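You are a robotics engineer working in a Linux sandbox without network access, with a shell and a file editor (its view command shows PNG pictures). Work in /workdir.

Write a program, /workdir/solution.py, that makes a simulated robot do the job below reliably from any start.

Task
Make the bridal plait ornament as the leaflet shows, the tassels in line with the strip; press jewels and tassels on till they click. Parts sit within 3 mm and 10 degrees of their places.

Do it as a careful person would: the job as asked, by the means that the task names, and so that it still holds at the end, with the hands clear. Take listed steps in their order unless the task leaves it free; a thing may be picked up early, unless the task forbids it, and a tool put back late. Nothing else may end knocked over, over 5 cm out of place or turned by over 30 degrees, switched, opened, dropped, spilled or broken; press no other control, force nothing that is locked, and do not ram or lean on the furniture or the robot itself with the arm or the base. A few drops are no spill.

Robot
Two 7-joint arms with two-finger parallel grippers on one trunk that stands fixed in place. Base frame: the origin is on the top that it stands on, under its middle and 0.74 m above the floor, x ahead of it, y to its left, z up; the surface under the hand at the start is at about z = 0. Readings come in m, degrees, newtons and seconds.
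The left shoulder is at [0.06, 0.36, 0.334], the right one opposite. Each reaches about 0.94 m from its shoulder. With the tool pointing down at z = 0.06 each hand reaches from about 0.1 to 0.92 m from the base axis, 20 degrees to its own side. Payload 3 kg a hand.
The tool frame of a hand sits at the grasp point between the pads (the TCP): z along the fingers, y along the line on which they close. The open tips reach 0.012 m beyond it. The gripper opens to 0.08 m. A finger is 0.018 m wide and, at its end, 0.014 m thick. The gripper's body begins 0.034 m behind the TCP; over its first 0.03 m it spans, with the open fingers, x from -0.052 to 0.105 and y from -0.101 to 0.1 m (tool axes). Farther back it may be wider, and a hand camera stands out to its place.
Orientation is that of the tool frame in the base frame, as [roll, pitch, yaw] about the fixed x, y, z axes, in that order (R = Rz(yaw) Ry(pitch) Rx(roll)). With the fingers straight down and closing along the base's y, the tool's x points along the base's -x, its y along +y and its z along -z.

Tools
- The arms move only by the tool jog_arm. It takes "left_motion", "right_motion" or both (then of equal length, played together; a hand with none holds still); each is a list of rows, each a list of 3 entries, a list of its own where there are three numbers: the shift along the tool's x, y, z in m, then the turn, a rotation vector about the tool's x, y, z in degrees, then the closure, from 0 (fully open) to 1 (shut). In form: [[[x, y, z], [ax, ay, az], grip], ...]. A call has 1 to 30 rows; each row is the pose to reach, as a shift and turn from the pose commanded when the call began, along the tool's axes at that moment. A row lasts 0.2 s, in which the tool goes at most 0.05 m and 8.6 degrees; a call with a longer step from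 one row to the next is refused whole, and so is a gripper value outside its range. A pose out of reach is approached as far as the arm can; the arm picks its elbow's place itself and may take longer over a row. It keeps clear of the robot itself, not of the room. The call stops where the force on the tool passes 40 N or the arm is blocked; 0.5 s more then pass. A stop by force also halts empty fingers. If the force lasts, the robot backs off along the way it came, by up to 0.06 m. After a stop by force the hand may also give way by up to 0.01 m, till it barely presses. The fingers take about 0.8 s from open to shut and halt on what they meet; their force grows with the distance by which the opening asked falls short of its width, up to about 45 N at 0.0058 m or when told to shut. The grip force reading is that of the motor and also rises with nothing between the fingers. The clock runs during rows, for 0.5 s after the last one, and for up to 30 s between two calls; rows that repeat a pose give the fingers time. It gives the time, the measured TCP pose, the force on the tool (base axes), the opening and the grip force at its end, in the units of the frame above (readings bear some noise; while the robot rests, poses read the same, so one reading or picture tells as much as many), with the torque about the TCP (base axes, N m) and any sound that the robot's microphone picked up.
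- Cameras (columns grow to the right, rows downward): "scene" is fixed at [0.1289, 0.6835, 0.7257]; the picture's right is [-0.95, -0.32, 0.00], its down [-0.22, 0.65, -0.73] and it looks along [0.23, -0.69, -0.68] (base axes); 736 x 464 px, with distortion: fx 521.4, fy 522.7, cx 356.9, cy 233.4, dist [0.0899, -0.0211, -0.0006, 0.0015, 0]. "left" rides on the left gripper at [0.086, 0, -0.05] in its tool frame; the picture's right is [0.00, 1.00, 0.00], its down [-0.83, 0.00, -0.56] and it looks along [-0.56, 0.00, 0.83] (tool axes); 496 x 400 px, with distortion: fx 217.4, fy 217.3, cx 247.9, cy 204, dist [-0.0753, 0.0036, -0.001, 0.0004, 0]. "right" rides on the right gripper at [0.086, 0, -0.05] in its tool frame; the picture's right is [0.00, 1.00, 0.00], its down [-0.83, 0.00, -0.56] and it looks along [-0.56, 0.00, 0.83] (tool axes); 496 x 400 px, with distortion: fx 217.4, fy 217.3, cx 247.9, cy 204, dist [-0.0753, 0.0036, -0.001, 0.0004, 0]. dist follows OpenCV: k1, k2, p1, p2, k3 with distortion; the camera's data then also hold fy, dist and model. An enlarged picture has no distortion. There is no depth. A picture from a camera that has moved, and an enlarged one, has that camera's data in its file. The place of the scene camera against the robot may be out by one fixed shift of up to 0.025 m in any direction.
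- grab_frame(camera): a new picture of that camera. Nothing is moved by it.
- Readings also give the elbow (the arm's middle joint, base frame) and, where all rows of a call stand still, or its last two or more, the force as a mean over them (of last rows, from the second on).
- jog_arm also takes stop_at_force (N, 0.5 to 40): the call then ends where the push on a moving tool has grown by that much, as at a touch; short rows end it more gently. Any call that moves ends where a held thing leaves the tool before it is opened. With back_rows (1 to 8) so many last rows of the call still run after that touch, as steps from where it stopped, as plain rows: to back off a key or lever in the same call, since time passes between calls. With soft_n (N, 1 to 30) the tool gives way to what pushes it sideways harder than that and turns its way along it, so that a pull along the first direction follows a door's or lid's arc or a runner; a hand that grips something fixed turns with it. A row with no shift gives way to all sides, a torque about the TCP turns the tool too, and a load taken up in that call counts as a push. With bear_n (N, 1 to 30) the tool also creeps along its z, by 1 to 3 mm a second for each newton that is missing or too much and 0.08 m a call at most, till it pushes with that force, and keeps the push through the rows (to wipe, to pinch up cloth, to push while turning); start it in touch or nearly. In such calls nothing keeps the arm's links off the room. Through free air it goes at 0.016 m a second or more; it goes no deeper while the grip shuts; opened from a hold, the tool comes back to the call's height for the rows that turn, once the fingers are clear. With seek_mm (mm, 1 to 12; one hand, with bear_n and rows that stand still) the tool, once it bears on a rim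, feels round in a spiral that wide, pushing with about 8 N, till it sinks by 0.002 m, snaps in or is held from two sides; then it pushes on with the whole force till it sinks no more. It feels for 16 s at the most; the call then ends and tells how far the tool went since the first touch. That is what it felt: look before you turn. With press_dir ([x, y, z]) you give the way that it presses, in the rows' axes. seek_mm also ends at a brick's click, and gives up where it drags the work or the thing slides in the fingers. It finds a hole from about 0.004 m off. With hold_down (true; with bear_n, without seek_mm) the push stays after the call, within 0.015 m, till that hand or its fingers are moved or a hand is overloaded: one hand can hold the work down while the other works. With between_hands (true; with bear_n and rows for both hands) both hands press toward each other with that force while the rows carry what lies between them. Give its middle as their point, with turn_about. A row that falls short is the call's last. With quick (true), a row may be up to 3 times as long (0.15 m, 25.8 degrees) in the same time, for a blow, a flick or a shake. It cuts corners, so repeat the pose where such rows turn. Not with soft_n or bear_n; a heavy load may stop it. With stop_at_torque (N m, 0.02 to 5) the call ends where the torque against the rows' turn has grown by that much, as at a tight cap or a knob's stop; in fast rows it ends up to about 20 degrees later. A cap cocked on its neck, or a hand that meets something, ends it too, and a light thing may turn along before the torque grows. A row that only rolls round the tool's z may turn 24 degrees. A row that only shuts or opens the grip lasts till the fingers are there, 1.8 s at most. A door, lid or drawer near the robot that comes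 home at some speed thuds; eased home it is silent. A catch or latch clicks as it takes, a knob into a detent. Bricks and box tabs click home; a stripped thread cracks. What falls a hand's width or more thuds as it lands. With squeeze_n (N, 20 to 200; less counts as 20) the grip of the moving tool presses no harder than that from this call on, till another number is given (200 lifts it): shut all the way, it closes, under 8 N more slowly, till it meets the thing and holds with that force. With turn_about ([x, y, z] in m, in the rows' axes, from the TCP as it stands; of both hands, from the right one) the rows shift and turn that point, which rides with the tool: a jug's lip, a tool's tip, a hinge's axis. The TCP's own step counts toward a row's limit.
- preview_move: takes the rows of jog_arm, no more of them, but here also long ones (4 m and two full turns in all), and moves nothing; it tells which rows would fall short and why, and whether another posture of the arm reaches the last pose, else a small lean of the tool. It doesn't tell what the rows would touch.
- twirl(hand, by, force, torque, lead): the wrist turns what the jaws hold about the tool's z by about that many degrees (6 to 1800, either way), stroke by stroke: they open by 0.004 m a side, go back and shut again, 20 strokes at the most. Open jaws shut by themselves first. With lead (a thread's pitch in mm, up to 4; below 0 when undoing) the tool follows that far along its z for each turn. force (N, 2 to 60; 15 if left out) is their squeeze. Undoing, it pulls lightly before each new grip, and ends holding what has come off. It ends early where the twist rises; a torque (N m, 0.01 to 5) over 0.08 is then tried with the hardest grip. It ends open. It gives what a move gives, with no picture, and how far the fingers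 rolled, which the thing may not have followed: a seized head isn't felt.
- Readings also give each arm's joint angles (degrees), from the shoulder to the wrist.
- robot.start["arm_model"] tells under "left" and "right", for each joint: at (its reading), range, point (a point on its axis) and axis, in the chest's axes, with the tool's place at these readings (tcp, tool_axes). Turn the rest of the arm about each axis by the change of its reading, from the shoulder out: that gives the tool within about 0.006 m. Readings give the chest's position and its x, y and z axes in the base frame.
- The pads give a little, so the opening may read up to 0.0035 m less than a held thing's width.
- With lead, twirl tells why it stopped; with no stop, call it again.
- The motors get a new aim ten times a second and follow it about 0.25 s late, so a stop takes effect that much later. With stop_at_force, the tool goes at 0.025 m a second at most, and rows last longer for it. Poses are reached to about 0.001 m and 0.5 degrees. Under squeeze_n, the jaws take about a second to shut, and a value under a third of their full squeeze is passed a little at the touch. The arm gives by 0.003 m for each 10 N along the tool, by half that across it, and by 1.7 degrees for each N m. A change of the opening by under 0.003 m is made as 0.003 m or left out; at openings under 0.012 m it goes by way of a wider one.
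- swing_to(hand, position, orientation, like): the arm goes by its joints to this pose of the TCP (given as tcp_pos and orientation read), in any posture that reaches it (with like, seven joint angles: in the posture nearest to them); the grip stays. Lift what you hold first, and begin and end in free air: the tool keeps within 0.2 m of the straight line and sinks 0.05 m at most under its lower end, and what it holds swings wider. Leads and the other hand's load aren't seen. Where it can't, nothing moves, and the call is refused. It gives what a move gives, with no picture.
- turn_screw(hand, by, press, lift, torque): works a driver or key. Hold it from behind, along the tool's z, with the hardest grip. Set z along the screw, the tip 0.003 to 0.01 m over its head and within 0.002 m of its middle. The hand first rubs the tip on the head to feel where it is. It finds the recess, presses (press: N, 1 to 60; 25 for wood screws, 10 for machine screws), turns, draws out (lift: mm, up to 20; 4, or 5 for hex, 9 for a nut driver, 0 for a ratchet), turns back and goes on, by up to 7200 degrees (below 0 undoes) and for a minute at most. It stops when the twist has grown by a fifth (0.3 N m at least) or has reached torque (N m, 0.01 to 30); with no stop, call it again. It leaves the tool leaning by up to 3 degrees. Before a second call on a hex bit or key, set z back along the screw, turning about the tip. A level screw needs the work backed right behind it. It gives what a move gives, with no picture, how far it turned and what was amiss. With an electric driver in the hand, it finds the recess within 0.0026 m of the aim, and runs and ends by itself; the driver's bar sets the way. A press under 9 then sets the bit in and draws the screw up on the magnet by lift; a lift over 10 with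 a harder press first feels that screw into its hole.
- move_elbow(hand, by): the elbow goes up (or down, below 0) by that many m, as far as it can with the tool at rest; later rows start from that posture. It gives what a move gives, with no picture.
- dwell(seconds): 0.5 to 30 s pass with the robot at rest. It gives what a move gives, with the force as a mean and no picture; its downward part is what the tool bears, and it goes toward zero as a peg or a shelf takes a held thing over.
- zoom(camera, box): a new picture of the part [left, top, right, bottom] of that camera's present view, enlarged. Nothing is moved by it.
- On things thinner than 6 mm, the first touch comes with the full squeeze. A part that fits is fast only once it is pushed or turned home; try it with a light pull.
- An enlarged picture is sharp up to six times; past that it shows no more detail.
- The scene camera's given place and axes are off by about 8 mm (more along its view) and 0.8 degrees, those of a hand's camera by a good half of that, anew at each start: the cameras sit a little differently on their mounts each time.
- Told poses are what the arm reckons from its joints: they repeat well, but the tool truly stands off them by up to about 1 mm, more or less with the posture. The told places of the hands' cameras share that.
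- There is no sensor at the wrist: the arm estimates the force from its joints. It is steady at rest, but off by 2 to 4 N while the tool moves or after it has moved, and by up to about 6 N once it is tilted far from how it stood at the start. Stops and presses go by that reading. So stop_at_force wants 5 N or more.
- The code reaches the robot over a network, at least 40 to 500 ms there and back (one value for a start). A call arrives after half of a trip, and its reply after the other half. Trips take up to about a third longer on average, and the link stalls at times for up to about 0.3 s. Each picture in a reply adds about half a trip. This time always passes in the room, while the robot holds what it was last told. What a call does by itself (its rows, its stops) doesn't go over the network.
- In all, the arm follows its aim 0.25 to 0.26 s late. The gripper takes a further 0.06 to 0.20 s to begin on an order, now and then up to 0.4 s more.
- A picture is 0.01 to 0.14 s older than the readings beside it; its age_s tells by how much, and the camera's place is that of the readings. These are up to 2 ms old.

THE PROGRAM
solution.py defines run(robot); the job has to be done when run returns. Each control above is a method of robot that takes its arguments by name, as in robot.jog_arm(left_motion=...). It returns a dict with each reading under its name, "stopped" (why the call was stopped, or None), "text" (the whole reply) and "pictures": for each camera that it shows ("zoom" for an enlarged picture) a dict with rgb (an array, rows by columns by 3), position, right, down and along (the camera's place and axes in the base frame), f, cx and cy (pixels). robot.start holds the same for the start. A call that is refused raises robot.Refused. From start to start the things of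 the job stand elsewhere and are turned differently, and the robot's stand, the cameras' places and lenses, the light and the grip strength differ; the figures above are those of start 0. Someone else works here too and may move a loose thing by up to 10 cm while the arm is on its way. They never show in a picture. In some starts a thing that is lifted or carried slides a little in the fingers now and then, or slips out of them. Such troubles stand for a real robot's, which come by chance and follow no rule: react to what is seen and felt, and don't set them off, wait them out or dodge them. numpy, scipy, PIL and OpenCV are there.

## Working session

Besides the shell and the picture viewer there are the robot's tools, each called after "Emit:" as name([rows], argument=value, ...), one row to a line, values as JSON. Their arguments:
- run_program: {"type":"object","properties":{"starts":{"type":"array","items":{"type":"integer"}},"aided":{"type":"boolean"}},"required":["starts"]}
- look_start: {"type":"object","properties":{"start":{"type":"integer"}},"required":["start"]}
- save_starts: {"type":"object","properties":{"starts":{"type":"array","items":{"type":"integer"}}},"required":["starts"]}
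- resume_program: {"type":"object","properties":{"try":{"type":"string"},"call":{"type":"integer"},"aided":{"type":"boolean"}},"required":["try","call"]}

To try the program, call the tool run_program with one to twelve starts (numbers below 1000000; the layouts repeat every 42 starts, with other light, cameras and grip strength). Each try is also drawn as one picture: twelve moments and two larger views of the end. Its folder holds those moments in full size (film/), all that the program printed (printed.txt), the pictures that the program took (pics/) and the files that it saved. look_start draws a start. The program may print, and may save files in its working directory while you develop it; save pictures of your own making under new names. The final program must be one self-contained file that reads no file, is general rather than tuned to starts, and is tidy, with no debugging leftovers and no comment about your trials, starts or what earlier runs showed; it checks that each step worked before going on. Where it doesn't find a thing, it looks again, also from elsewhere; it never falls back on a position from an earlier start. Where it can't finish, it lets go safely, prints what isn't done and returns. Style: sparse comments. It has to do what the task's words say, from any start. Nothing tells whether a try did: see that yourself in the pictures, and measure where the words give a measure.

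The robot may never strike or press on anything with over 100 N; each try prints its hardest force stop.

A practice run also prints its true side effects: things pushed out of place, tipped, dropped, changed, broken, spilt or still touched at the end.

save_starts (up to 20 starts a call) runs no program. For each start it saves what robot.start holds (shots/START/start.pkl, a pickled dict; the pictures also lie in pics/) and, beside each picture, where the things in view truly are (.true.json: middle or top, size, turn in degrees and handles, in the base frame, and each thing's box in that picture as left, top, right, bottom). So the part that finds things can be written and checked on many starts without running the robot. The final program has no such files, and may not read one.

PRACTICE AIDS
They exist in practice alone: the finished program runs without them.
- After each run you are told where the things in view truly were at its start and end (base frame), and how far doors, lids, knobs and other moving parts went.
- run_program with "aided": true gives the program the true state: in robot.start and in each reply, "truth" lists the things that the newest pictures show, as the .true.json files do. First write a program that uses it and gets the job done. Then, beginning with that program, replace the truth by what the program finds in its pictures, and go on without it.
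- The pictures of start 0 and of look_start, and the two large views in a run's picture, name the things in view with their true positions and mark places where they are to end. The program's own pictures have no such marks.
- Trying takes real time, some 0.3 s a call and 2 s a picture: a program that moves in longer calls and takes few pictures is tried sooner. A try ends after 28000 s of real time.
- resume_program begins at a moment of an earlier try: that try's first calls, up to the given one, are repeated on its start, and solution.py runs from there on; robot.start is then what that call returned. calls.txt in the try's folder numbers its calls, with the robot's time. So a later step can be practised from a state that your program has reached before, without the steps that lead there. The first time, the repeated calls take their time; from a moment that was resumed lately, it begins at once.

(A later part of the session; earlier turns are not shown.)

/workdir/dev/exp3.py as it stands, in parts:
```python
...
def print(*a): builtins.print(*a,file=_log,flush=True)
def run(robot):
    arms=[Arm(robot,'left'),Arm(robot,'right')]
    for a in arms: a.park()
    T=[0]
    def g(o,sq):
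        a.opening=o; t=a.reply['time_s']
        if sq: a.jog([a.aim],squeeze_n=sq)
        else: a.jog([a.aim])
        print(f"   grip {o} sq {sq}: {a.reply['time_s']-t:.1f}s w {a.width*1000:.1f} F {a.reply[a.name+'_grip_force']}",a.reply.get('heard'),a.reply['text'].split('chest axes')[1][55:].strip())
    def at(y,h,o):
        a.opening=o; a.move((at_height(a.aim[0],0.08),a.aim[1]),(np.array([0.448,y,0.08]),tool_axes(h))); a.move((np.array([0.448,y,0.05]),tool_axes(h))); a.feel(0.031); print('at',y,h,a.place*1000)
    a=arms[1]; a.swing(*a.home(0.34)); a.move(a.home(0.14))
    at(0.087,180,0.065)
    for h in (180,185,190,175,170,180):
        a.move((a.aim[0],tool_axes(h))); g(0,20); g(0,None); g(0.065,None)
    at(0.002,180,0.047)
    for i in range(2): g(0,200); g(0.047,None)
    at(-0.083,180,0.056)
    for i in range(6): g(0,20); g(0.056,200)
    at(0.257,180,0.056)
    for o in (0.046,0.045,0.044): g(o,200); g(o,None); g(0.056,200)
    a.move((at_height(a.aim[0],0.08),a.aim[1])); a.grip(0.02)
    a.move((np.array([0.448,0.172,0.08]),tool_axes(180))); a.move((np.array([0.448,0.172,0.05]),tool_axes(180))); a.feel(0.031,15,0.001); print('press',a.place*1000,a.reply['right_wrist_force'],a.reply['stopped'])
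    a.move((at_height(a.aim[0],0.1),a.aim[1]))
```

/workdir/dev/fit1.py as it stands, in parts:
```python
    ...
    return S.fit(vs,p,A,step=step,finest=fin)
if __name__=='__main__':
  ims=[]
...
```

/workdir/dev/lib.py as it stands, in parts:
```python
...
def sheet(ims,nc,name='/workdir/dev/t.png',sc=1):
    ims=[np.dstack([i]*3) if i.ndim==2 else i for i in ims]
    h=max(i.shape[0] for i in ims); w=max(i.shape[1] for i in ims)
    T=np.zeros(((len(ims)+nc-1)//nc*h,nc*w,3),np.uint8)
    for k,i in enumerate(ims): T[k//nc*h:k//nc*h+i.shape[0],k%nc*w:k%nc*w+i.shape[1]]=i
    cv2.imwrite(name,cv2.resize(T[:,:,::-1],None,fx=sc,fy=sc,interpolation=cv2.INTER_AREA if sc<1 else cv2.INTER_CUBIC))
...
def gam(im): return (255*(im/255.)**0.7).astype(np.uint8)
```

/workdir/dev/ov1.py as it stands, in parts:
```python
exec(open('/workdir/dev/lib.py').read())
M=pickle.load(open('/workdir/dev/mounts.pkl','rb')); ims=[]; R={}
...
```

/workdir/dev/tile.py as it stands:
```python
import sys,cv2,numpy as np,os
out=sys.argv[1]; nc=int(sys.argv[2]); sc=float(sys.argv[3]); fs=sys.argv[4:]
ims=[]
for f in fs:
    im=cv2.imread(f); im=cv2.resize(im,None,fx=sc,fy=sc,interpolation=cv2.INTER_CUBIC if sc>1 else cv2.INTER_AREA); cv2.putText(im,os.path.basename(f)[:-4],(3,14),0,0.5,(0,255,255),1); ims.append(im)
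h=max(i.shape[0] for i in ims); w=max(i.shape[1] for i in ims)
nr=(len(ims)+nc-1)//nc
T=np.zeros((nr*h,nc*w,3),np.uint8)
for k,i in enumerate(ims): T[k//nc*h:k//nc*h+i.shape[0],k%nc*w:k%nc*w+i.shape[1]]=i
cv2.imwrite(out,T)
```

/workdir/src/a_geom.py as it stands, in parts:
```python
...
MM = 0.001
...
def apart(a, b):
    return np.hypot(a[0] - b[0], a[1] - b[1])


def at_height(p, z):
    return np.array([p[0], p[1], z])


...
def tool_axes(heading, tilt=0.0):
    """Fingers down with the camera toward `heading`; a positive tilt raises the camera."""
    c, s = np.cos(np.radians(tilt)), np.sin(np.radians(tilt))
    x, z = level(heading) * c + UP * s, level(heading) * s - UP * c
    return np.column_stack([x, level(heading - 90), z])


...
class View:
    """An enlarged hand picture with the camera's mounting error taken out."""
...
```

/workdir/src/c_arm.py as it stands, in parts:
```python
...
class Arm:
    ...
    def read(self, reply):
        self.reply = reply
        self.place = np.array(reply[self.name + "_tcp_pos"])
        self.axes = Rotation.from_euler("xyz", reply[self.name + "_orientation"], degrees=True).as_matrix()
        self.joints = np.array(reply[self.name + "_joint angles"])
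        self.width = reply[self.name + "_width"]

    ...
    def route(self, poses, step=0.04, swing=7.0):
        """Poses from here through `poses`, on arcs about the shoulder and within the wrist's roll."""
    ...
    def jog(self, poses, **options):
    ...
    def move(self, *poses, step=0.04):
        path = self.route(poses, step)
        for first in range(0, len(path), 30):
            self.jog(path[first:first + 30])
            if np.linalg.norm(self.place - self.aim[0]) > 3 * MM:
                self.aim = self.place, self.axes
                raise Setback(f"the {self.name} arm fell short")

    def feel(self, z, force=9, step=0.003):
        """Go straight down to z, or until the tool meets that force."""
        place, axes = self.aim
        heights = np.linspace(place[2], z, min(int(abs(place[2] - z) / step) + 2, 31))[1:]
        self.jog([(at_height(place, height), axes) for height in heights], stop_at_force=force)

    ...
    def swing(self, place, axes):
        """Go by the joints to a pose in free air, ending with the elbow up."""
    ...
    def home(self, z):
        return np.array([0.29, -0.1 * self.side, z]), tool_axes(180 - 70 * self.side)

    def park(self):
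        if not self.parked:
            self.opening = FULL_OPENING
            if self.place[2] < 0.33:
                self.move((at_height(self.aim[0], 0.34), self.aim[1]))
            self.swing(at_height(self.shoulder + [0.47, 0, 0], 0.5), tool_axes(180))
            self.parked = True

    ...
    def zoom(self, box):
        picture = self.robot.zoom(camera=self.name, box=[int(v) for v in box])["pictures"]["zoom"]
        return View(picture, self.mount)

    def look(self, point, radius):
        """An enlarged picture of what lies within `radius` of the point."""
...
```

```bash
cd /workdir; python - <<'E'
s=open('dev/exp3.py').read()
i=s.index("    at(0.087,180,0.065)")
s=s[:i]+'''    def pic(n):
        v=a.look(np.array([0.448,0.087,0.028]),0.05); cv2.imwrite(f'my{n}.png',v.rgb[:,:,::-1])
    at(0.087,180,0.065)
    for h in (180,175):
        a.move((a.aim[0],tool_axes(h)))
        for o in (0.056,0.055,0.054,0.053,0.052,0.050,0.047): g(o,200); g(o,None); (o in (0.055,0.047)) and pic(f'{h}_{o}'); g(0.065,200)
    for i in range(3): g(0,20); pic(f'sq{i}'); g(0.061,None)
    a.move((at_height(a.aim[0],0.1),a.aim[1]))
'''
open('dev/exp3.py','w').write(s)
E
cat src/a_geom.py src/c_arm.py dev/exp3.py > solution.py
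```

```text
(no output)
```

Emit:
run_program(starts=[0], aided=true)

```text
start 0: the program crashed; ended at 32 s after 21 calls; force stops 0; side effects: jade wreath1 is still touched; picture: runs/020_start0/film.png
truly, at the start (base frame, m): large bud wreath middle [0.448, 0.087, 0.028], turned -90.0 degrees; large bud wreath middle [0.448, 0.342, 0.028], turned -59.0 degrees; medium bud wreath middle [0.448, -0.083, 0.028], turned -28.0 degrees; medium bud wreath middle [0.448, 0.257, 0.028], turned 3.0 degrees; small bud wreath middle [0.448, 0.002, 0.028], turned 34.0 degrees; small bud wreath middle [0.448, 0.172, 0.028], turned 65.0 degrees; jewel middle [0.355, -0.256, 0.019], turned -62.0 degrees; jewel middle [0.207, 0.26, 0.007], turned -75.0 degrees; jewel middle [0.229, -0.255, 0.019], turned -13.0 degrees; jewel middle [0.191, -0.032, 0.007], turned 76.0 degrees; jewel middle [0.254, 0.207, 0.019], turned -42.0 degrees; jewel middle [0.312, -0.245, 0.019], turned -130.0 degrees; tassel middle [0.18, 0.176, 0.01], turned -147.0 degrees; tassel middle [0.342, 0.333, 0.022], turned 101.0 degrees; tassel middle [0.235, 0.085, 0.022], turned 80.0 degrees; plait ornament leaflet middle [0.613, 0.08, 0.133], turned -94.0 degrees
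truly, at the end (base frame, m): large bud wreath middle [0.448, 0.087, 0.028], turned -90.0 degrees; large bud wreath middle [0.448, 0.342, 0.028], turned -59.0 degrees; medium bud wreath middle [0.448, -0.083, 0.028], turned -28.0 degrees; medium bud wreath middle [0.448, 0.257, 0.028], turned 3.0 degrees; small bud wreath middle [0.448, 0.002, 0.028], turned 34.0 degrees; small bud wreath middle [0.448, 0.172, 0.028], turned 65.0 degrees; jewel middle [0.355, -0.256, 0.019], turned -62.0 degrees; jewel middle [0.207, 0.26, 0.007], turned -75.0 degrees; jewel middle [0.229, -0.255, 0.019], turned -13.0 degrees; jewel middle [0.191, -0.032, 0.007], turned 76.0 degrees; jewel middle [0.254, 0.207, 0.019], turned -42.0 degrees; jewel middle [0.312, -0.245, 0.019], turned -130.0 degrees; tassel middle [0.18, 0.176, 0.01], turned -147.0 degrees; tassel middle [0.342, 0.333, 0.022], turned 101.0 degrees; tassel middle [0.235, 0.085, 0.022], turned 80.0 degrees; plait board middle [0.353, 0.072, 0.013], turned -90.0 degrees
Traceback (most recent call last):
  File "solution.py", line 312, in run
    for o in (0.056,0.055,0.054,0.053,0.052,0.050,0.047): g(o,200); g(o,None); (o in (0.055,0.047)) and pic(f'{h}_{o}'); g(0.065,200)
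                                                          ~^^^^^^^
  File "solution.py", line 301, in g
    if sq: a.jog([a.aim],squeeze_n=sq)
           ~~~~~^^^^^^^^^^^^^^^^^^^^^^
  File "solution.py", line 195, in jog
    raise Setback(self.reply["stopped"])
<run_path>.Setback: stopped in row 1 (right hand): the held thing left the tool; the commanded pose is now the measured one
```

```bash
cd /workdir; cat runs/020*/log.txt | grep -v "grip 0.065" | cut -c1-250; python dev/tile.py dev/t.png 4 0.5 runs/020*/my*.png
```

```text
at 0.087 180 [448.2  86.9  31.3]
   grip 0.056 sq 200: 1.8s w 56.3 F 0.1 None 
   grip 0.056 sq None: 1.0s w 56.4 F 1.1 None 
   grip 0.055 sq 200: 1.1s w 53.7 F 1.4 None 
   grip 0.055 sq None: 1.0s w 53.7 F 2.1 None 
   grip 0.054 sq 200: 1.2s w 54.2 F 1.7 None 
   grip 0.054 sq None: 0.9s w 54.1 F 1.7 None 
```

View /workdir/dev/t.png

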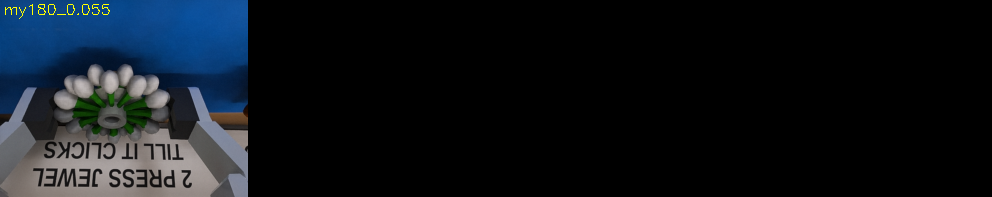

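```bash
cd /workdir; python - <<'E'
s=open('dev/exp3.py').read()
s=s.replace("""        if sq: a.jog([a.aim],squeeze_n=sq)
        else: a.jog([a.aim])
""","""        aim=a.aim
        try:
            if sq: a.jog([a.aim],squeeze_n=sq)
            else: a.jog([a.aim])
        except Setback: pass
""").replace("cv2.imwrite(f'my{n}.png',v.rgb[:,:,::-1])","cv2.imwrite(f'my{n}.png',v.rgb[:,:,::-1]); print(n,[(t['centre'],t['tilt'],t['size']) for t in (lambda t: t['things'] if isinstance(t,dict) else t)(robot.zoom(camera='right',box=[150,100,350,300])['truth']) if 'large' in t['name']][:1])").replace("(0.056,0.055,0.054,0.053,0.052,0.050,0.047)","(0.055,0.053,0.051,0.047,0.043)").replace("(o in (0.055,0.047))","1")
open('dev/exp3.py','w').write(s)
E
cat src/a_geom.py src/c_arm.py dev/exp3.py > solution.py
```

```text
(no output)
```

Emit:
run_program(starts=[0], aided=true)

```text
start 0: the program ran to its end; ended at 78 s after 74 calls; force stops 0; side effects: none; picture: runs/021_start0/film.png
truly, at the start (base frame, m): large bud wreath middle [0.448, 0.087, 0.028], turned -90.0 degrees; large bud wreath middle [0.448, 0.342, 0.028], turned -59.0 degrees; medium bud wreath middle [0.448, -0.083, 0.028], turned -28.0 degrees; medium bud wreath middle [0.448, 0.257, 0.028], turned 3.0 degrees; small bud wreath middle [0.448, 0.002, 0.028], turned 34.0 degrees; small bud wreath middle [0.448, 0.172, 0.028], turned 65.0 degrees; jewel middle [0.355, -0.256, 0.019], turned -62.0 degrees; jewel middle [0.207, 0.26, 0.007], turned -75.0 degrees; jewel middle [0.229, -0.255, 0.019], turned -13.0 degrees; jewel middle [0.191, -0.032, 0.007], turned 76.0 degrees; jewel middle [0.254, 0.207, 0.019], turned -42.0 degrees; jewel middle [0.312, -0.245, 0.019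], turned -130.0 degrees; tassel middle [0.18, 0.176, 0.01], turned -147.0 degrees; tassel middle [0.342, 0.333, 0.022], turned 101.0 degrees; tassel middle [0.235, 0.085, 0.022], turned 80.0 degrees; plait ornament leaflet middle [0.613, 0.08, 0.133], turned -94.0 degrees
truly, at the end (base frame, m): large bud wreath middle [0.448, 0.088, 0.028], turned -84.0 degrees; large bud wreath middle [0.448, 0.342, 0.028], turned -59.0 degrees; medium bud wreath middle [0.448, -0.083, 0.028], turned -28.0 degrees; medium bud wreath middle [0.448, 0.257, 0.028], turned 3.0 degrees; small bud wreath middle [0.448, 0.002, 0.028], turned 34.0 degrees; small bud wreath middle [0.448, 0.172, 0.028], turned 65.0 degrees; jewel middle [0.355, -0.256, 0.019], turned -62.0 degrees; jewel middle [0.207, 0.26, 0.007], turned -75.0 degrees; jewel middle [0.229, -0.255, 0.019], turned -13.0 degrees; jewel middle [0.191, -0.032, 0.007], turned 76.0 degrees; jewel middle [0.254, 0.207, 0.019], turned -42.0 degrees; jewel middle [0.312, -0.245, 0.019], turned -130.0 degrees; tassel middle [0.18, 0.176, 0.01], turned -147.0 degrees; tassel middle [0.342, 0.333, 0.022], turned 101.0 degrees; tassel middle [0.235, 0.085, 0.022], turned 80.0 degrees; plait board middle [0.353, 0.073, 0.013], turned -90.0 degrees
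```

```bash
cd /workdir; cat runs/021*/log.txt | grep -v "grip 0.06" | cut -c1-150; python dev/tile.py dev/t.png 5 0.55 runs/021*/my*.png
```

```text
at 0.087 180 [448.3  87.5  31. ]
   grip 0.055 sq 200: 1.8s w 54.7 F 0.2 None 
   grip 0.055 sq None: 0.9s w 55.1 F 1.7 None 
180_0.055 [([0.448, 0.087, 0.028], 0, [0.057, 0.057, 0.012])]
   grip 0.053 sq 200: 1.4s w 52.5 F 2.1 None topped in row 1 (right hand): the held thing left the tool; the commanded pose is now the measured one
   grip 0.053 sq None: 0.9s w 52.5 F 2.8 None 
180_0.053 [([0.448, 0.087, 0.028], 0, [0.057, 0.057, 0.012])]
   grip 0.051 sq 200: 1.2s w 49.6 F 2.7 None topped in row 1 (right hand): the held thing left the tool; the commanded pose is now the measured one
   grip 0.051 sq None: 1.0s w 49.6 F 2.0 None 
180_0.051 [([0.448, 0.088, 0.028], 0, [0.057, 0.057, 0.012])]
   grip 0.047 sq 200: 1.2s w 47.1 F 2.2 None 
   grip 0.047 sq None: 0.7s w 47.1 F 2.4 None topped in row 1 (right hand): the held thing left the tool; the commanded pose is now the measured one
180_0.047 [([0.448, 0.088, 0.028], 0, [0.057, 0.057, 0.012])]
   grip 0.043 sq 200: 1.4s w 41.5 F 5.3 None topped in row 1 (right hand): the held thing left the tool; the commanded pose is now the measured one
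   grip 0.043 sq None: 0.9s w 41.7 F 5.4 None 
180_0.043 [([0.448, 0.087, 0.028], 0, [0.057, 0.057, 0.012])]
   grip 0.055 sq 200: 1.1s w 54.9 F 1.8 None 
   grip 0.055 sq None: 1.0s w 54.9 F 1.7 None 
175_0.055 [([0.448, 0.088, 0.028], 0, [0.057, 0.057, 0.012])]
   grip 0.053 sq 200: 1.2s w 51.9 F 1.5 None topped in row 1 (right hand): the held thing left the tool; the commanded pose is now the measured one
   grip 0.053 sq None: 1.0s w 51.9 F 1.2 None 
175_0.053 [([0.448, 0.088, 0.028], 0, [0.057, 0.057, 0.012])]
   grip 0.051 sq 200: 1.2s w 50.7 F 2.8 None topped in row 1 (right hand): the held thing left the tool; the commanded pose is now the measured one
   grip 0.051 sq None: 0.9s w 50.5 F 1.6 None 
175_0.051 [([0.448, 0.088, 0.028], 0, [0.057, 0.057, 0.012])]
   grip 0.047 sq 200: 1.2s w 47.1 F 1.8 None 
   grip 0.047 sq None: 0.7s w 47.1 F 2.0 None topped in row 1 (right hand): the held thing left the tool; the commanded pose is now the measured one
175_0.047 [([0.448, 0.088, 0.028], 0, [0.057, 0.057, 0.012])]
   grip 0.043 sq 200: 1.3s w 43.5 F 48.0 None topped in row 1 (right hand): the held thing left the tool; the commanded pose is now the measured one
   grip 0.043 sq None: 1.4s w 54.6 F 45.5 None 
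175_0.043 [([0.448, 0.088, 0.029], 0, [0.057, 0.057, 0.012])]
   grip 0 sq 20: 3.4s w 54.2 F 19.4 None 
sq0 [([0.448, 0.088, 0.028], 0, [0.057, 0.057, 0.012])]
   grip 0 sq 20: 3.3s w 54.4 F 21.3 None 
sq1 [([0.448, 0.088, 0.028], 0, [0.057, 0.057, 0.012])]
   grip 0 sq 20: 3.6s w 54.6 F 22.0 None 
sq2 [([0.448, 0.088, 0.028], 0, [0.057, 0.057, 0.012])]
```

View /workdir/dev/t.png

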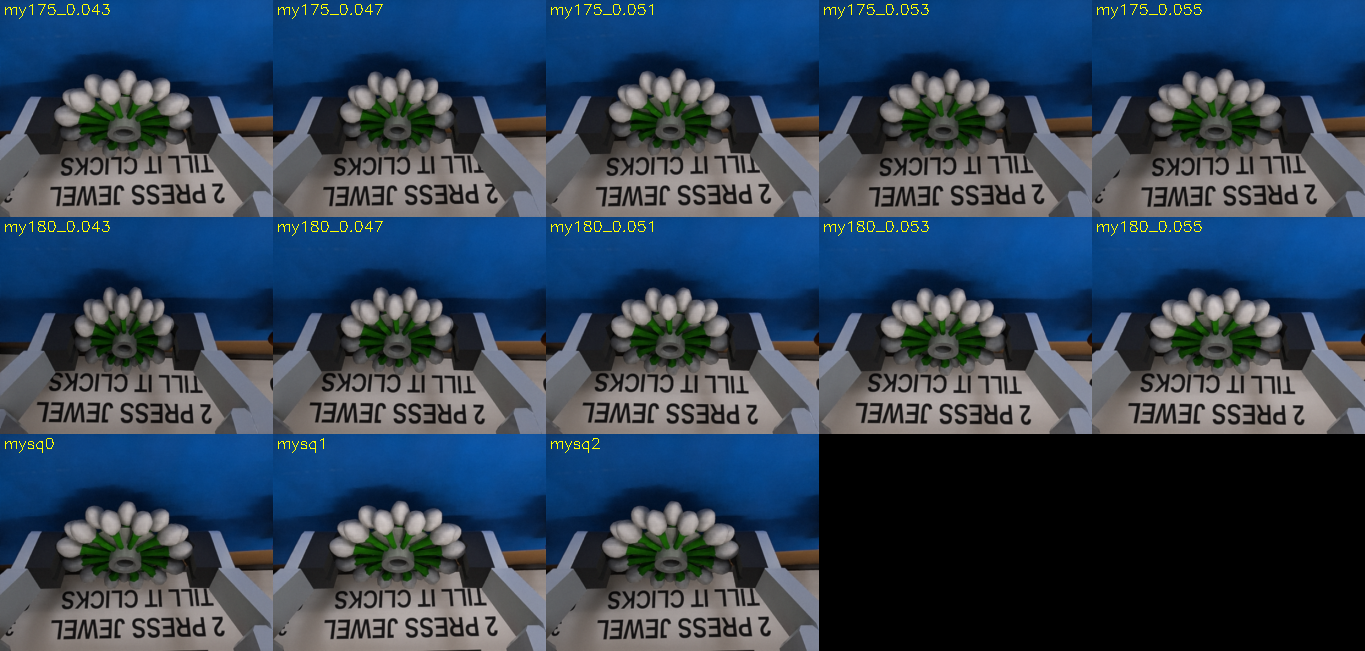

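```bash
cd /workdir
python - <<'E'
s=open('dev/exp3.py').read()
i=s.index("    def pic(n)")
s=s[:i]+'''    def tr():
        t=robot.zoom(camera='right',box=[150,100,350,300])['truth']; t=t['things'] if isinstance(t,dict) else t
        t=min((t for t in t if 'large' in t['name']),key=lambda t:apart(t['centre'],a.place)); return (np.array(t['centre'])-a.place)*1000,t['tilt'],t['centre']
    def mv(*p,**k):
        for i in range(8):
            try: return a.move(*p,**k)
            except Setback as e: print('      STOP',str(e)[:70],a.place*1000,a.width)
    def fl(z):
        for i in range(8):
            try: return a.feel(z)
            except Setback as e: print('      STOPf',str(e)[:70],a.place*1000,a.width)
    for o in (0.055,0.054,0.054,0.053,0.052,0.050):
        at(0.087,180,0.065)
        g(o,200); g(o,None); print('gripped',*tr())
        mv((np.array([0.448,0.087,0.046]),tool_axes(180)),step=0.005); print('lifted',a.width,*tr())
        mv((np.array([0.448,0.087,0.08]),tool_axes(180)),(np.array([0.353,0.2,0.08]),tool_axes(260)),step=0.025); print('carried',a.width,*tr())
        mv((np.array([0.448,0.087,0.08]),tool_axes(180)),(np.array([0.448,0.087,0.046]),tool_axes(180)),step=0.025); print('back',a.width,*tr())
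        fl(0.0315); g(0.065,200); print('released',*tr())
    a.move((at_height(a.aim[0],0.1),a.aim[1]))
'''
open('dev/exp3.py','w').write(s)
E
cat src/a_geom.py src/c_arm.py dev/exp3.py > solution.py
cat > dev/tr.py <<'E'
exec(open('/workdir/dev/lib.py').read())
def trace(run):
    f=open(glob.glob(f'/workdir/runs/{run}*/trace.pkl')[0],'rb'); out=[]
    while 1:
        try: out.append(pickle.load(f))
        except Exception: return out
def view(e):
    p=dict(e['pic']); p['rgb']=cv2.imdecode(p['rgb'],1); return View(p,e['mount'])
if __name__=='__main__' and sys.argv[0].endswith('tr.py'):
    T=trace(sys.argv[1]); ims=[]
    for e in T:
        if str(e['n']) in sys.argv[3:] or e['tag'] in sys.argv[3:] or any('-' in a and int(a.split('-')[0])<=e['n']<=int(a.split('-')[1]) for a in sys.argv[3:]):
            im=gam(view(e).rgb); k=300/max(im.shape); im=cv2.resize(im,None,fx=k,fy=k,interpolation=cv2.INTER_AREA); cv2.putText(im,f"{e['n']} {e['tag']}",(3,14),0,.5,(255,255,0)); ims.append(im)
    sheet(ims[:30],int(sys.argv[2]))
E
python dev/tr.py 018 5 101 107 127 220 256 335 385 391 440 453 459 478 484 694 710
```

```text
(no output)
```

Emit:
run_program(starts=[0], aided=true)

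```text
start 0: the program ran to its end; ended at 136 s after 98 calls; force stops 0; side effects: none; picture: runs/022_start0/film.png
truly, at the start (base frame, m): large bud wreath middle [0.448, 0.087, 0.028], turned -90.0 degrees; large bud wreath middle [0.448, 0.342, 0.028], turned -59.0 degrees; medium bud wreath middle [0.448, -0.083, 0.028], turned -28.0 degrees; medium bud wreath middle [0.448, 0.257, 0.028], turned 3.0 degrees; small bud wreath middle [0.448, 0.002, 0.028], turned 34.0 degrees; small bud wreath middle [0.448, 0.172, 0.028], turned 65.0 degrees; jewel middle [0.355, -0.256, 0.019], turned -62.0 degrees; jewel middle [0.207, 0.26, 0.007], turned -75.0 degrees; jewel middle [0.229, -0.255, 0.019], turned -13.0 degrees; jewel middle [0.191, -0.032, 0.007], turned 76.0 degrees; jewel middle [0.254, 0.207, 0.019], turned -42.0 degrees; jewel middle [0.312, -0.245, 0.019], turned -130.0 degrees; tassel middle [0.18, 0.176, 0.01], turned -147.0 degrees; tassel middle [0.342, 0.333, 0.022], turned 101.0 degrees; tassel middle [0.235, 0.085, 0.022], turned 80.0 degrees; plait ornament leaflet middle [0.613, 0.08, 0.133], turned -94.0 degrees
truly, at the end (base frame, m): large bud wreath middle [0.373, 0.188, 0.029], turned -16.0 degrees; large bud wreath middle [0.448, 0.342, 0.028], turned -59.0 degrees; medium bud wreath middle [0.448, -0.083, 0.028], turned -28.0 degrees; medium bud wreath middle [0.448, 0.257, 0.028], turned 3.0 degrees; small bud wreath middle [0.448, 0.002, 0.028], turned 34.0 degrees; small bud wreath middle [0.448, 0.172, 0.028], turned 65.0 degrees; jewel middle [0.355, -0.256, 0.019], turned -62.0 degrees; jewel middle [0.207, 0.26, 0.007], turned -75.0 degrees; jewel middle [0.229, -0.255, 0.019], turned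 -13.0 degrees; jewel middle [0.191, -0.032, 0.007], turned 76.0 degrees; jewel middle [0.254, 0.207, 0.019], turned -42.0 degrees; jewel middle [0.312, -0.245, 0.019], turned -130.0 degrees; tassel middle [0.18, 0.176, 0.01], turned -147.0 degrees; tassel middle [0.342, 0.333, 0.022], turned 101.0 degrees; tassel middle [0.235, 0.085, 0.022], turned 80.0 degrees; plait board middle [0.353, 0.072, 0.013], turned -90.0 degrees
```

```bash
cd /workdir; cat runs/022*/log.txt | grep -v "grip 0.06" | cut -c1-150
```

```text
at 0.087 180 [448.2  86.8  31. ]
   grip 0.055 sq 200: 1.8s w 55.1 F 0.0 None 
   grip 0.055 sq None: 1.0s w 55.3 F 1.5 None 
gripped [-0.2  0.  -3.2] 0 [0.448, 0.087, 0.028]
lifted 0.0553 [-0.8 -0.2 -2.9] 0 [0.447, 0.087, 0.043]
carried 0.0553 [ 0.3 -1.4 -3.3] 0 [0.353, 0.199, 0.077]
back 0.0553 [-0.8  0.1 -3.4] 0 [0.447, 0.087, 0.043]
released [ 0.1  0.4 -3.5] 0 [0.448, 0.087, 0.028]
at 0.087 180 [448.2  87.4  31.5]
   grip 0.054 sq 200: 1.1s w 52.9 F 2.1 None 
   grip 0.054 sq None: 1.0s w 52.9 F 1.5 None 
gripped [-0.1 -0.4 -3.5] 0 [0.448, 0.087, 0.028]
lifted 0.0529 [-0.6 -0.3 -4. ] 0 [0.447, 0.087, 0.042]
carried 0.0529 [ 0.  -1.4 -4. ] 0 [0.353, 0.199, 0.076]
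back 0.0529 [-0.4  0.3 -3.6] 0 [0.447, 0.087, 0.042]
released [-1.1 -0.1 -3.5] 0 [0.447, 0.087, 0.028]
at 0.087 180 [448.   87.   31.2]
   grip 0.054 sq 200: 1.1s w 54.2 F 2.2 None 
   grip 0.054 sq None: 0.9s w 54.2 F 2.3 None 
gripped [-0.9  0.  -3.4] 0 [0.447, 0.087, 0.028]
lifted 0.0542 [ 0.  -0.2 -3.7] 0 [0.448, 0.087, 0.042]
carried 0.0542 [ 0.  -0.1 -3.8] 0 [0.353, 0.2, 0.076]
      STOP stopped in row 4 (right hand): the held thing left the tool; the comma [385.3 167.9  80.4] 0.0537
back 0.0537 [-75.  100.7 -17.3] 30 [0.373, 0.188, 0.029]
released [-74.5 100.8  -2.8] 30 [0.373, 0.188, 0.029]
at 0.087 180 [447.9  87.5  31.1]
   grip 0.053 sq 200: 1.1s w 52.9 F 0.1 None 
   grip 0.053 sq None: 1.0s w 52.9 F 0.1 None 
gripped [-74.8 100.5  -2.1] 30 [0.373, 0.188, 0.029]
lifted 0.0529 [-74.9 101.3 -17.1] 30 [0.373, 0.188, 0.029]
carried 0.0529 [ 20.2 -11.7 -51. ] 30 [0.373, 0.188, 0.029]
back 0.0529 [-75.1 101.1 -17.2] 30 [0.373, 0.188, 0.029]
released [-74.6 101.3  -2.3] 30 [0.373, 0.188, 0.029]
at 0.087 180 [448.1  87.   31.5]
   grip 0.052 sq 200: 1.1s w 51.9 F 0.0 None 
   grip 0.052 sq None: 1.0s w 51.9 F 0.0 None 
gripped [-75.  101.1  -2.5] 30 [0.373, 0.188, 0.029]
lifted 0.0519 [-74.5 101.2 -16.9] 30 [0.373, 0.188, 0.029]
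carried 0.0519 [ 20.  -11.6 -50.8] 30 [0.373, 0.188, 0.029]
back 0.0519 [-75.3 101.3 -16.7] 30 [0.373, 0.188, 0.029]
released [-74.7 101.1  -3. ] 30 [0.373, 0.188, 0.029]
at 0.087 180 [447.8  86.9  31.6]
   grip 0.05 sq 200: 1.3s w 49.8 F 0.0 None 
   grip 0.05 sq None: 1.0s w 49.8 F 0.2 None 
gripped [-74.8 101.   -2.2] 30 [0.373, 0.188, 0.029]
lifted 0.0498 [-74.7 101.4 -17.4] 30 [0.373, 0.188, 0.029]
carried 0.0498 [ 19.7 -12.1 -50.8] 30 [0.373, 0.188, 0.029]
back 0.0498 [-75.  101.1 -17.3] 30 [0.373, 0.188, 0.029]
released [-74.8 101.2  -2.6] 30 [0.373, 0.188, 0.029]
```

View /workdir/dev/t.png

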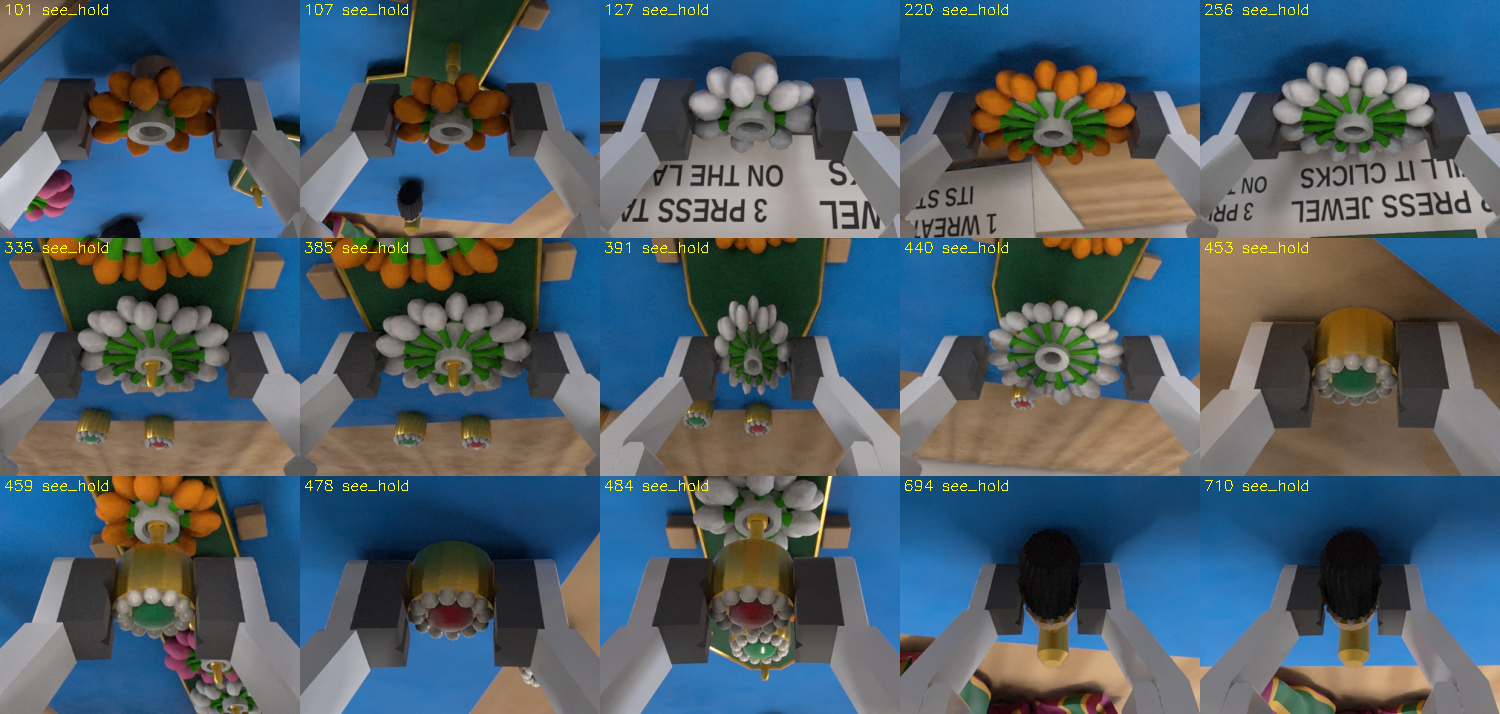

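```bash
cd /workdir; grep -c "left the tool" runs/018*/log.txt; cat > dev/exp4.py <<'E'

import builtins
_log=open('log.txt','w')
np.set_printoptions(suppress=True,precision=1)
def print(*a,**k): builtins.print(*a,file=_log,flush=True,**k)
def things(d):
    t=d['truth']; return t['things'] if isinstance(t,dict) else t
def run(robot):
    arms=[Arm(robot,'left'),Arm(robot,'right')]
    W=np.array(min((t['centre'] for t in things(robot.start) if 'large' in t['name']),key=lambda c:abs(c[1])))
    for a in arms: a.park()
    a=arms[int(W[1]>0)]; a.swing(*a.home(0.34)); a.move(a.home(0.14)); H=180-30*a.side
    def J(poses,**k):
        try: a.jog(poses,**k); return ''
        except Setback as e: return '!'
    def g(o,sq=200):
        a.opening=o; s=J([a.aim],squeeze_n=sq); return f"{s}w{a.width*1000:.1f}/F{a.reply[a.name+'_grip_force']}"
    def tr():
        t=min((t for t in things(robot.zoom(camera=a.name,box=[230,230,270,260])) if 'large' in t['name']),key=lambda t:apart(t['centre'],a.place)); return f"{(t['centre'][2]-a.place[2])*1000:.1f}/{t['tilt']}"
    a.opening=0.065; a.move((at_height(W,0.08),tool_axes(H)))
    for rep in range(2):
      for o in (0.055,0.054,0.052,0.050,0.048,0.046):
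        a.opening=0.065; a.move((at_height(W,0.05),tool_axes(H))); a.feel(0.031)
        print(o,g(o),g(o),tr(),end=' | ')
        for i in range(4):
            s=J([(at_height(W,0.0345),tool_axes(H+25*np.sin(k*np.pi/12))) for k in range(1,25)]); print(s,f"{a.width*1000:.1f}/F{a.reply[a.name+'_grip_force']}",tr(),end=' | ')
        J(a.route([(at_height(W,0.031),tool_axes(H))])); print(g(0.065))
    a.move((at_height(a.aim[0],0.1),a.aim[1]))
E
cat src/a_geom.py src/c_arm.py dev/exp4.py > solution.py
```

```text
0
```

Emit:
run_program(starts=[0,1], aided=true)

```text
start 0: the program ran to its end; ended at 392 s after 188 calls; force stops 0; side effects: none; picture: runs/023_start0/film.png
truly, at the start (base frame, m): large bud wreath middle [0.448, 0.087, 0.028], turned -90.0 degrees; large bud wreath middle [0.448, 0.342, 0.028], turned -59.0 degrees; medium bud wreath middle [0.448, -0.083, 0.028], turned -28.0 degrees; medium bud wreath middle [0.448, 0.257, 0.028], turned 3.0 degrees; small bud wreath middle [0.448, 0.002, 0.028], turned 34.0 degrees; small bud wreath middle [0.448, 0.172, 0.028], turned 65.0 degrees; jewel middle [0.355, -0.256, 0.019], turned -62.0 degrees; jewel middle [0.207, 0.26, 0.007], turned -75.0 degrees; jewel middle [0.229, -0.255, 0.019], turned -13.0 degrees; jewel middle [0.191, -0.032, 0.007], turned 76.0 degrees; jewel middle [0.254, 0.207, 0.019], turned -42.0 degrees; jewel middle [0.312, -0.245, 0.019], turned -130.0 degrees; tassel middle [0.18, 0.176, 0.01], turned -147.0 degrees; tassel middle [0.342, 0.333, 0.022], turned 101.0 degrees; tassel middle [0.235, 0.085, 0.022], turned 80.0 degrees; plait ornament leaflet middle [0.613, 0.08, 0.133], turned -94.0 degrees
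truly, at the end (base frame, m): large bud wreath middle [0.448, 0.087, 0.028], turned -94.0 degrees; large bud wreath middle [0.448, 0.342, 0.028], turned -59.0 degrees; medium bud wreath middle [0.448, -0.083, 0.028], turned -28.0 degrees; medium bud wreath middle [0.448, 0.257, 0.028], turned 3.0 degrees; small bud wreath middle [0.448, 0.002, 0.028], turned 34.0 degrees; small bud wreath middle [0.448, 0.172, 0.028], turned 65.0 degrees; jewel middle [0.355, -0.256, 0.019], turned -62.0 degrees; jewel middle [0.207, 0.26, 0.007], turned -75.0 degrees; jewel middle [0.229, -0.255, 0.019], turned -13.0 degrees; jewel middle [0.191, -0.032, 0.007], turned 76.0 degrees; jewel middle [0.254, 0.207, 0.019], turned -42.0 degrees; jewel middle [0.312, -0.245, 0.019], turned -130.0 degrees; tassel middle [0.18, 0.176, 0.01], turned -147.0 degrees; tassel middle [0.342, 0.333, 0.022], turned 101.0 degrees; tassel middle [0.235, 0.085, 0.022], turned 80.0 degrees; plait board middle [0.353, 0.072, 0.013], turned -90.0 degrees

start 1: the program ran to its end; ended at 395 s after 187 calls; force stops 0; side effects: none; picture: runs/023_start1/film.png
truly, at the start (base frame, m): large bud wreath middle [0.448, 0.087, 0.028], turned -90.0 degrees; large bud wreath middle [0.448, 0.342, 0.028], turned -59.0 degrees; medium bud wreath middle [0.448, -0.083, 0.028], turned -28.0 degrees; medium bud wreath middle [0.448, 0.257, 0.028], turned 3.0 degrees; small bud wreath middle [0.448, 0.002, 0.028], turned 34.0 degrees; small bud wreath middle [0.448, 0.172, 0.028], turned 65.0 degrees; jewel middle [0.272, -0.252, 0.019], turned -52.0 degrees; jewel middle [0.226, 0.174, 0.019], turned 157.0 degrees; jewel middle [0.185, -0.261, 0.007], turned -36.0 degrees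; jewel middle [0.392, -0.232, 0.019], turned -170.0 degrees; jewel middle [0.458, -0.142, 0.019], turned 14.0 degrees; jewel middle [0.255, 0.1, 0.019], turned -157.0 degrees; tassel middle [0.32, 0.317, 0.022], turned -156.0 degrees; tassel middle [0.363, 0.266, 0.022], turned 178.0 degrees; tassel middle [0.322, 0.365, 0.022], turned 180.0 degrees; plait ornament leaflet middle [0.617, 0.052, 0.133], turned -91.0 degrees
truly, at the end (base frame, m): large bud wreath middle [0.448, 0.086, 0.028], turned -94.0 degrees; large bud wreath middle [0.448, 0.342, 0.028], turned -59.0 degrees; medium bud wreath middle [0.448, -0.083, 0.028], turned -28.0 degrees; medium bud wreath middle [0.448, 0.257, 0.028], turned 3.0 degrees; small bud wreath middle [0.448, 0.002, 0.028], turned 34.0 degrees; small bud wreath middle [0.448, 0.172, 0.028], turned 65.0 degrees; jewel middle [0.272, -0.252, 0.019], turned -52.0 degrees; jewel middle [0.226, 0.174, 0.019], turned 157.0 degrees; jewel middle [0.185, -0.261, 0.007], turned -36.0 degrees; jewel middle [0.392, -0.232, 0.019], turned -170.0 degrees; jewel middle [0.458, -0.142, 0.019], turned 14.0 degrees; jewel middle [0.255, 0.1, 0.019], turned -157.0 degrees; tassel middle [0.32, 0.317, 0.022], turned -156.0 degrees; tassel middle [0.363, 0.266, 0.022], turned 178.0 degrees; tassel middle [0.322, 0.365, 0.022], turned 180.0 degrees; plait board middle [0.353, 0.072, 0.013], turned -90.0 degrees
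```

```bash
cd /workdir; tail -n 30 runs/023*/log.txt | cut -c1-170
```

```text
==> runs/023_start0/log.txt <==
0.055 w55.3/F1.0 !w55.3/F1.0 -2.8/0 |  55.3/F1.1 -2.8/0 |  55.3/F0.7 -3.5/0 |  55.3/F0.5 -3.4/0 |  55.3/F0.6 -2.7/0 | w65.1/F0.0
0.054 !w52.9/F1.2 w52.9/F0.9 -3.1/0 |  52.9/F1.1 -3.4/0 |  52.9/F0.8 -3.7/0 |  52.9/F1.0 -3.9/0 |  52.9/F0.6 -3.7/0 | w64.9/F0.1
0.052 w52.0/F1.2 !w52.0/F1.0 -3.0/0 |  52.0/F0.8 -3.1/0 |  52.0/F0.8 -3.1/0 |  52.0/F0.9 -3.4/0 |  52.0/F1.1 -3.4/0 | w64.9/F0.0
0.05 !w42.8/F11.0 w50.2/F1.1 -2.9/0 |  50.2/F1.0 -3.3/0 |  50.2/F1.4 -3.5/0 |  50.2/F1.1 -3.2/0 |  50.2/F1.3 -3.1/0 | w65.1/F0.1
0.048 !w47.1/F2.3 w46.9/F1.9 -3.1/0 |  46.9/F2.3 -3.3/0 |  46.9/F1.7 -3.5/0 |  46.9/F2.3 -3.5/0 |  46.9/F2.4 -3.4/0 | w64.9/F0.0
0.046 !w44.4/F3.6 w43.5/F3.4 -3.4/0 |  46.2/F1.9 -3.3/0 |  46.2/F2.1 -3.3/0 |  46.2/F2.1 -2.3/0 |  46.2/F1.7 -2.6/0 | w65.3/F0.1
0.055 w55.4/F1.5 w55.4/F1.3 -3.2/0 |  55.4/F1.2 -6.4/0 |  55.4/F1.1 -6.2/0 |  55.4/F1.0 -5.7/0 |  55.4/F1.4 -6.7/0 | w65.5/F0.0
0.054 !w52.9/F1.9 w52.9/F1.3 -3.5/0 |  52.9/F1.2 -4.2/0 |  52.9/F1.0 -3.4/0 |  52.9/F1.4 -3.3/0 |  52.9/F1.2 -4.1/0 | w64.6/F0.1
0.052 !w51.7/F0.6 w51.7/F0.8 -2.9/0 |  51.7/F0.8 -3.4/0 |  51.7/F0.5 -3.4/0 |  51.7/F0.8 -2.4/0 |  51.7/F0.6 -3.6/0 | w64.8/F0.1
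0.05 w50.3/F2.7 w50.2/F2.1 -3.3/0 |  50.3/F2.5 -4.9/0 | ! 50.2/F1.1 -6.1/0 |  50.2/F2.2 -6.4/0 | ! 50.0/F0.7 -6.7/0 | w65.3/F0.0
0.048 !w48.6/F1.8 w48.3/F1.4 -3.0/0 |  48.3/F2.1 -3.6/0 |  48.3/F1.6 -2.4/0 |  48.3/F1.2 -3.7/0 |  48.3/F1.2 -3.1/0 | w65.3/F0.0
0.046 !w42.7/F30.3 !w45.6/F1.5 -2.8/0 |  46.1/F2.2 -3.6/0 |  46.1/F2.5 -3.4/0 |  46.1/F2.1 -3.4/0 |  46.1/F2.2 -2.7/0 | w65.1/F0.0

==> runs/023_start1/log.txt <==
0.055 w55.9/F0.0 w54.2/F0.6 -2.7/0 |  54.2/F0.8 -3.4/0 |  54.2/F0.6 -3.1/0 |  54.2/F0.3 -3.2/0 |  54.2/F0.2 -3.3/0 | w65.3/F0.0
0.054 !w52.9/F1.0 w52.7/F0.2 -3.2/0 |  52.7/F0.8 -3.4/0 |  52.9/F0.7 -2.8/0 |  52.7/F0.3 -3.2/0 |  52.9/F0.6 -3.0/0 | w64.8/F0.1
0.052 !w44.0/F8.4 w51.9/F0.8 -3.0/0 |  51.7/F0.9 -3.3/0 |  51.7/F0.2 -3.7/0 |  51.7/F0.4 -3.2/0 |  51.7/F0.7 -4.2/0 | w64.8/F0.0
0.05 !w42.3/F10.3 w50.3/F0.7 -3.0/0 |  50.3/F0.3 -4.1/0 |  50.3/F0.7 -3.0/0 |  50.3/F0.7 -3.1/0 |  50.3/F1.1 -3.0/0 | w65.3/F0.1
0.048 !w45.6/F2.7 w44.7/F26.7 -3.3/0 |  47.9/F1.0 -3.3/0 |  47.9/F1.2 -3.0/0 |  47.9/F1.2 -2.9/0 |  47.9/F1.0 -3.3/0 | w64.9/F0.1
0.046 !w45.1/F2.0 w45.1/F2.3 -3.1/0 |  45.1/F1.8 -3.4/0 |  45.1/F2.2 -3.6/0 |  45.1/F1.5 -3.3/0 |  45.1/F1.9 -3.2/0 | w64.9/F0.1
0.055 w55.1/F1.1 w55.1/F1.2 -2.9/0 |  55.1/F1.6 -3.2/0 |  55.1/F0.9 -3.5/0 |  55.1/F1.1 -3.7/0 |  55.1/F1.2 -3.6/0 | w65.1/F0.0
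0.054 !w52.9/F2.2 w52.9/F2.2 -3.7/0 |  52.9/F2.7 -5.3/0 |  52.9/F2.7 -5.4/0 |  52.9/F2.6 -6.1/0 |  52.9/F1.7 -6.0/0 | w64.8/F0.0
0.052 w52.2/F1.4 !w52.0/F1.6 -2.6/0 |  52.0/F1.9 -2.7/0 |  52.0/F1.1 -3.0/0 |  52.0/F1.1 -3.6/0 |  52.0/F0.6 -3.3/0 | w64.9/F0.1
0.05 !w47.8/F2.6 w49.6/F1.7 -3.2/0 |  49.6/F1.1 -3.7/0 |  49.6/F0.9 -3.7/0 |  49.6/F1.6 -3.9/0 |  49.6/F1.0 -3.3/0 | w64.6/F0.0
0.048 !w47.8/F1.1 w47.8/F0.8 -3.2/0 |  47.9/F1.8 -3.3/0 |  47.8/F0.6 -3.1/1 |  47.8/F1.1 -3.5/0 |  47.8/F0.7 -3.3/0 | w64.9/F0.1
0.046 !w43.9/F2.5 w46.2/F2.6 -3.1/0 |  46.1/F1.7 -3.4/0 |  46.1/F1.7 -3.2/0 |  46.1/F1.4 -3.1/0 |  46.1/F1.7 -3.2/0 | w64.9/F0.0
```

```bash
cd /workdir; cat > dev/exp4.py <<'E'

import builtins
_log=open('log.txt','w')
np.set_printoptions(suppress=True,precision=1)
def print(*a,**k): builtins.print(*a,file=_log,flush=True,**k)
def things(d):
    t=d['truth']; return t['things'] if isinstance(t,dict) else t
def run(robot):
  arms=[Arm(robot,'left'),Arm(robot,'right')]
  for W in [np.array(t['centre']) for t in things(robot.start) if 'large' in t['name']]:
    for a in arms: a.park()
    a=arms[int(0<W[1]<0.25)]; a.swing(*a.home(0.34)); a.move(a.home(0.14)); H=180-30*a.side
    def J(poses,**k):
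        try: a.jog(poses,**k); return ''
        except Setback as e: return '!'+str(e)[15:17]
    def g(o,sq=200):
        a.opening=o; s=J([a.aim],squeeze_n=sq); return f"{s[:1]}{a.width*1000:.1f}/F{a.reply[a.name+'_grip_force']}"
    def tr():
        t=min((t for t in things(robot.zoom(camera=a.name,box=[230,230,270,260])) if 'large' in t['name']),key=lambda t:apart(t['centre'],a.place)); return (t['centre']-a.place)@a.axes*1000,t['tilt']
    a.opening=0.065; a.move((at_height(W,0.08),tool_axes(H)))
    for o in np.random.permutation([0.054,0.052,0.050,0.048]*5):
        a.opening=0.065; a.move((at_height(W,0.045),tool_axes(H))); a.feel(0.031)
        print(o,g(o),g(o),end=' | ')
        for way,st in (([(at_height(W,0.046),tool_axes(H))],0.005),([(at_height(W,0.072),tool_axes(H)),(at_height(W-[.1,.15,0],0.072),tool_axes(H-40*a.side))],0.025),([(at_height(W,0.072),tool_axes(H)),(at_height(W,0.046),tool_axes(H))],0.025)):
            s=J(a.route(way,st)); print(s,f"{a.width*1000:.1f}/F{a.reply[a.name+'_grip_force']}",end=' | ')
        d,t=tr(); print(d,t)
        if abs(d).max()>12: break
        J(a.route([(at_height(W,0.031)-a.axes@[d[0],0,0]*MM,tool_axes(H))],0.004)); g(0.065)
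    a.move((at_height(a.aim[0],0.1),a.aim[1]),a.home(0.2))
E
cat src/a_geom.py src/c_arm.py dev/exp4.py > solution.py
```

```text
(no output)
```

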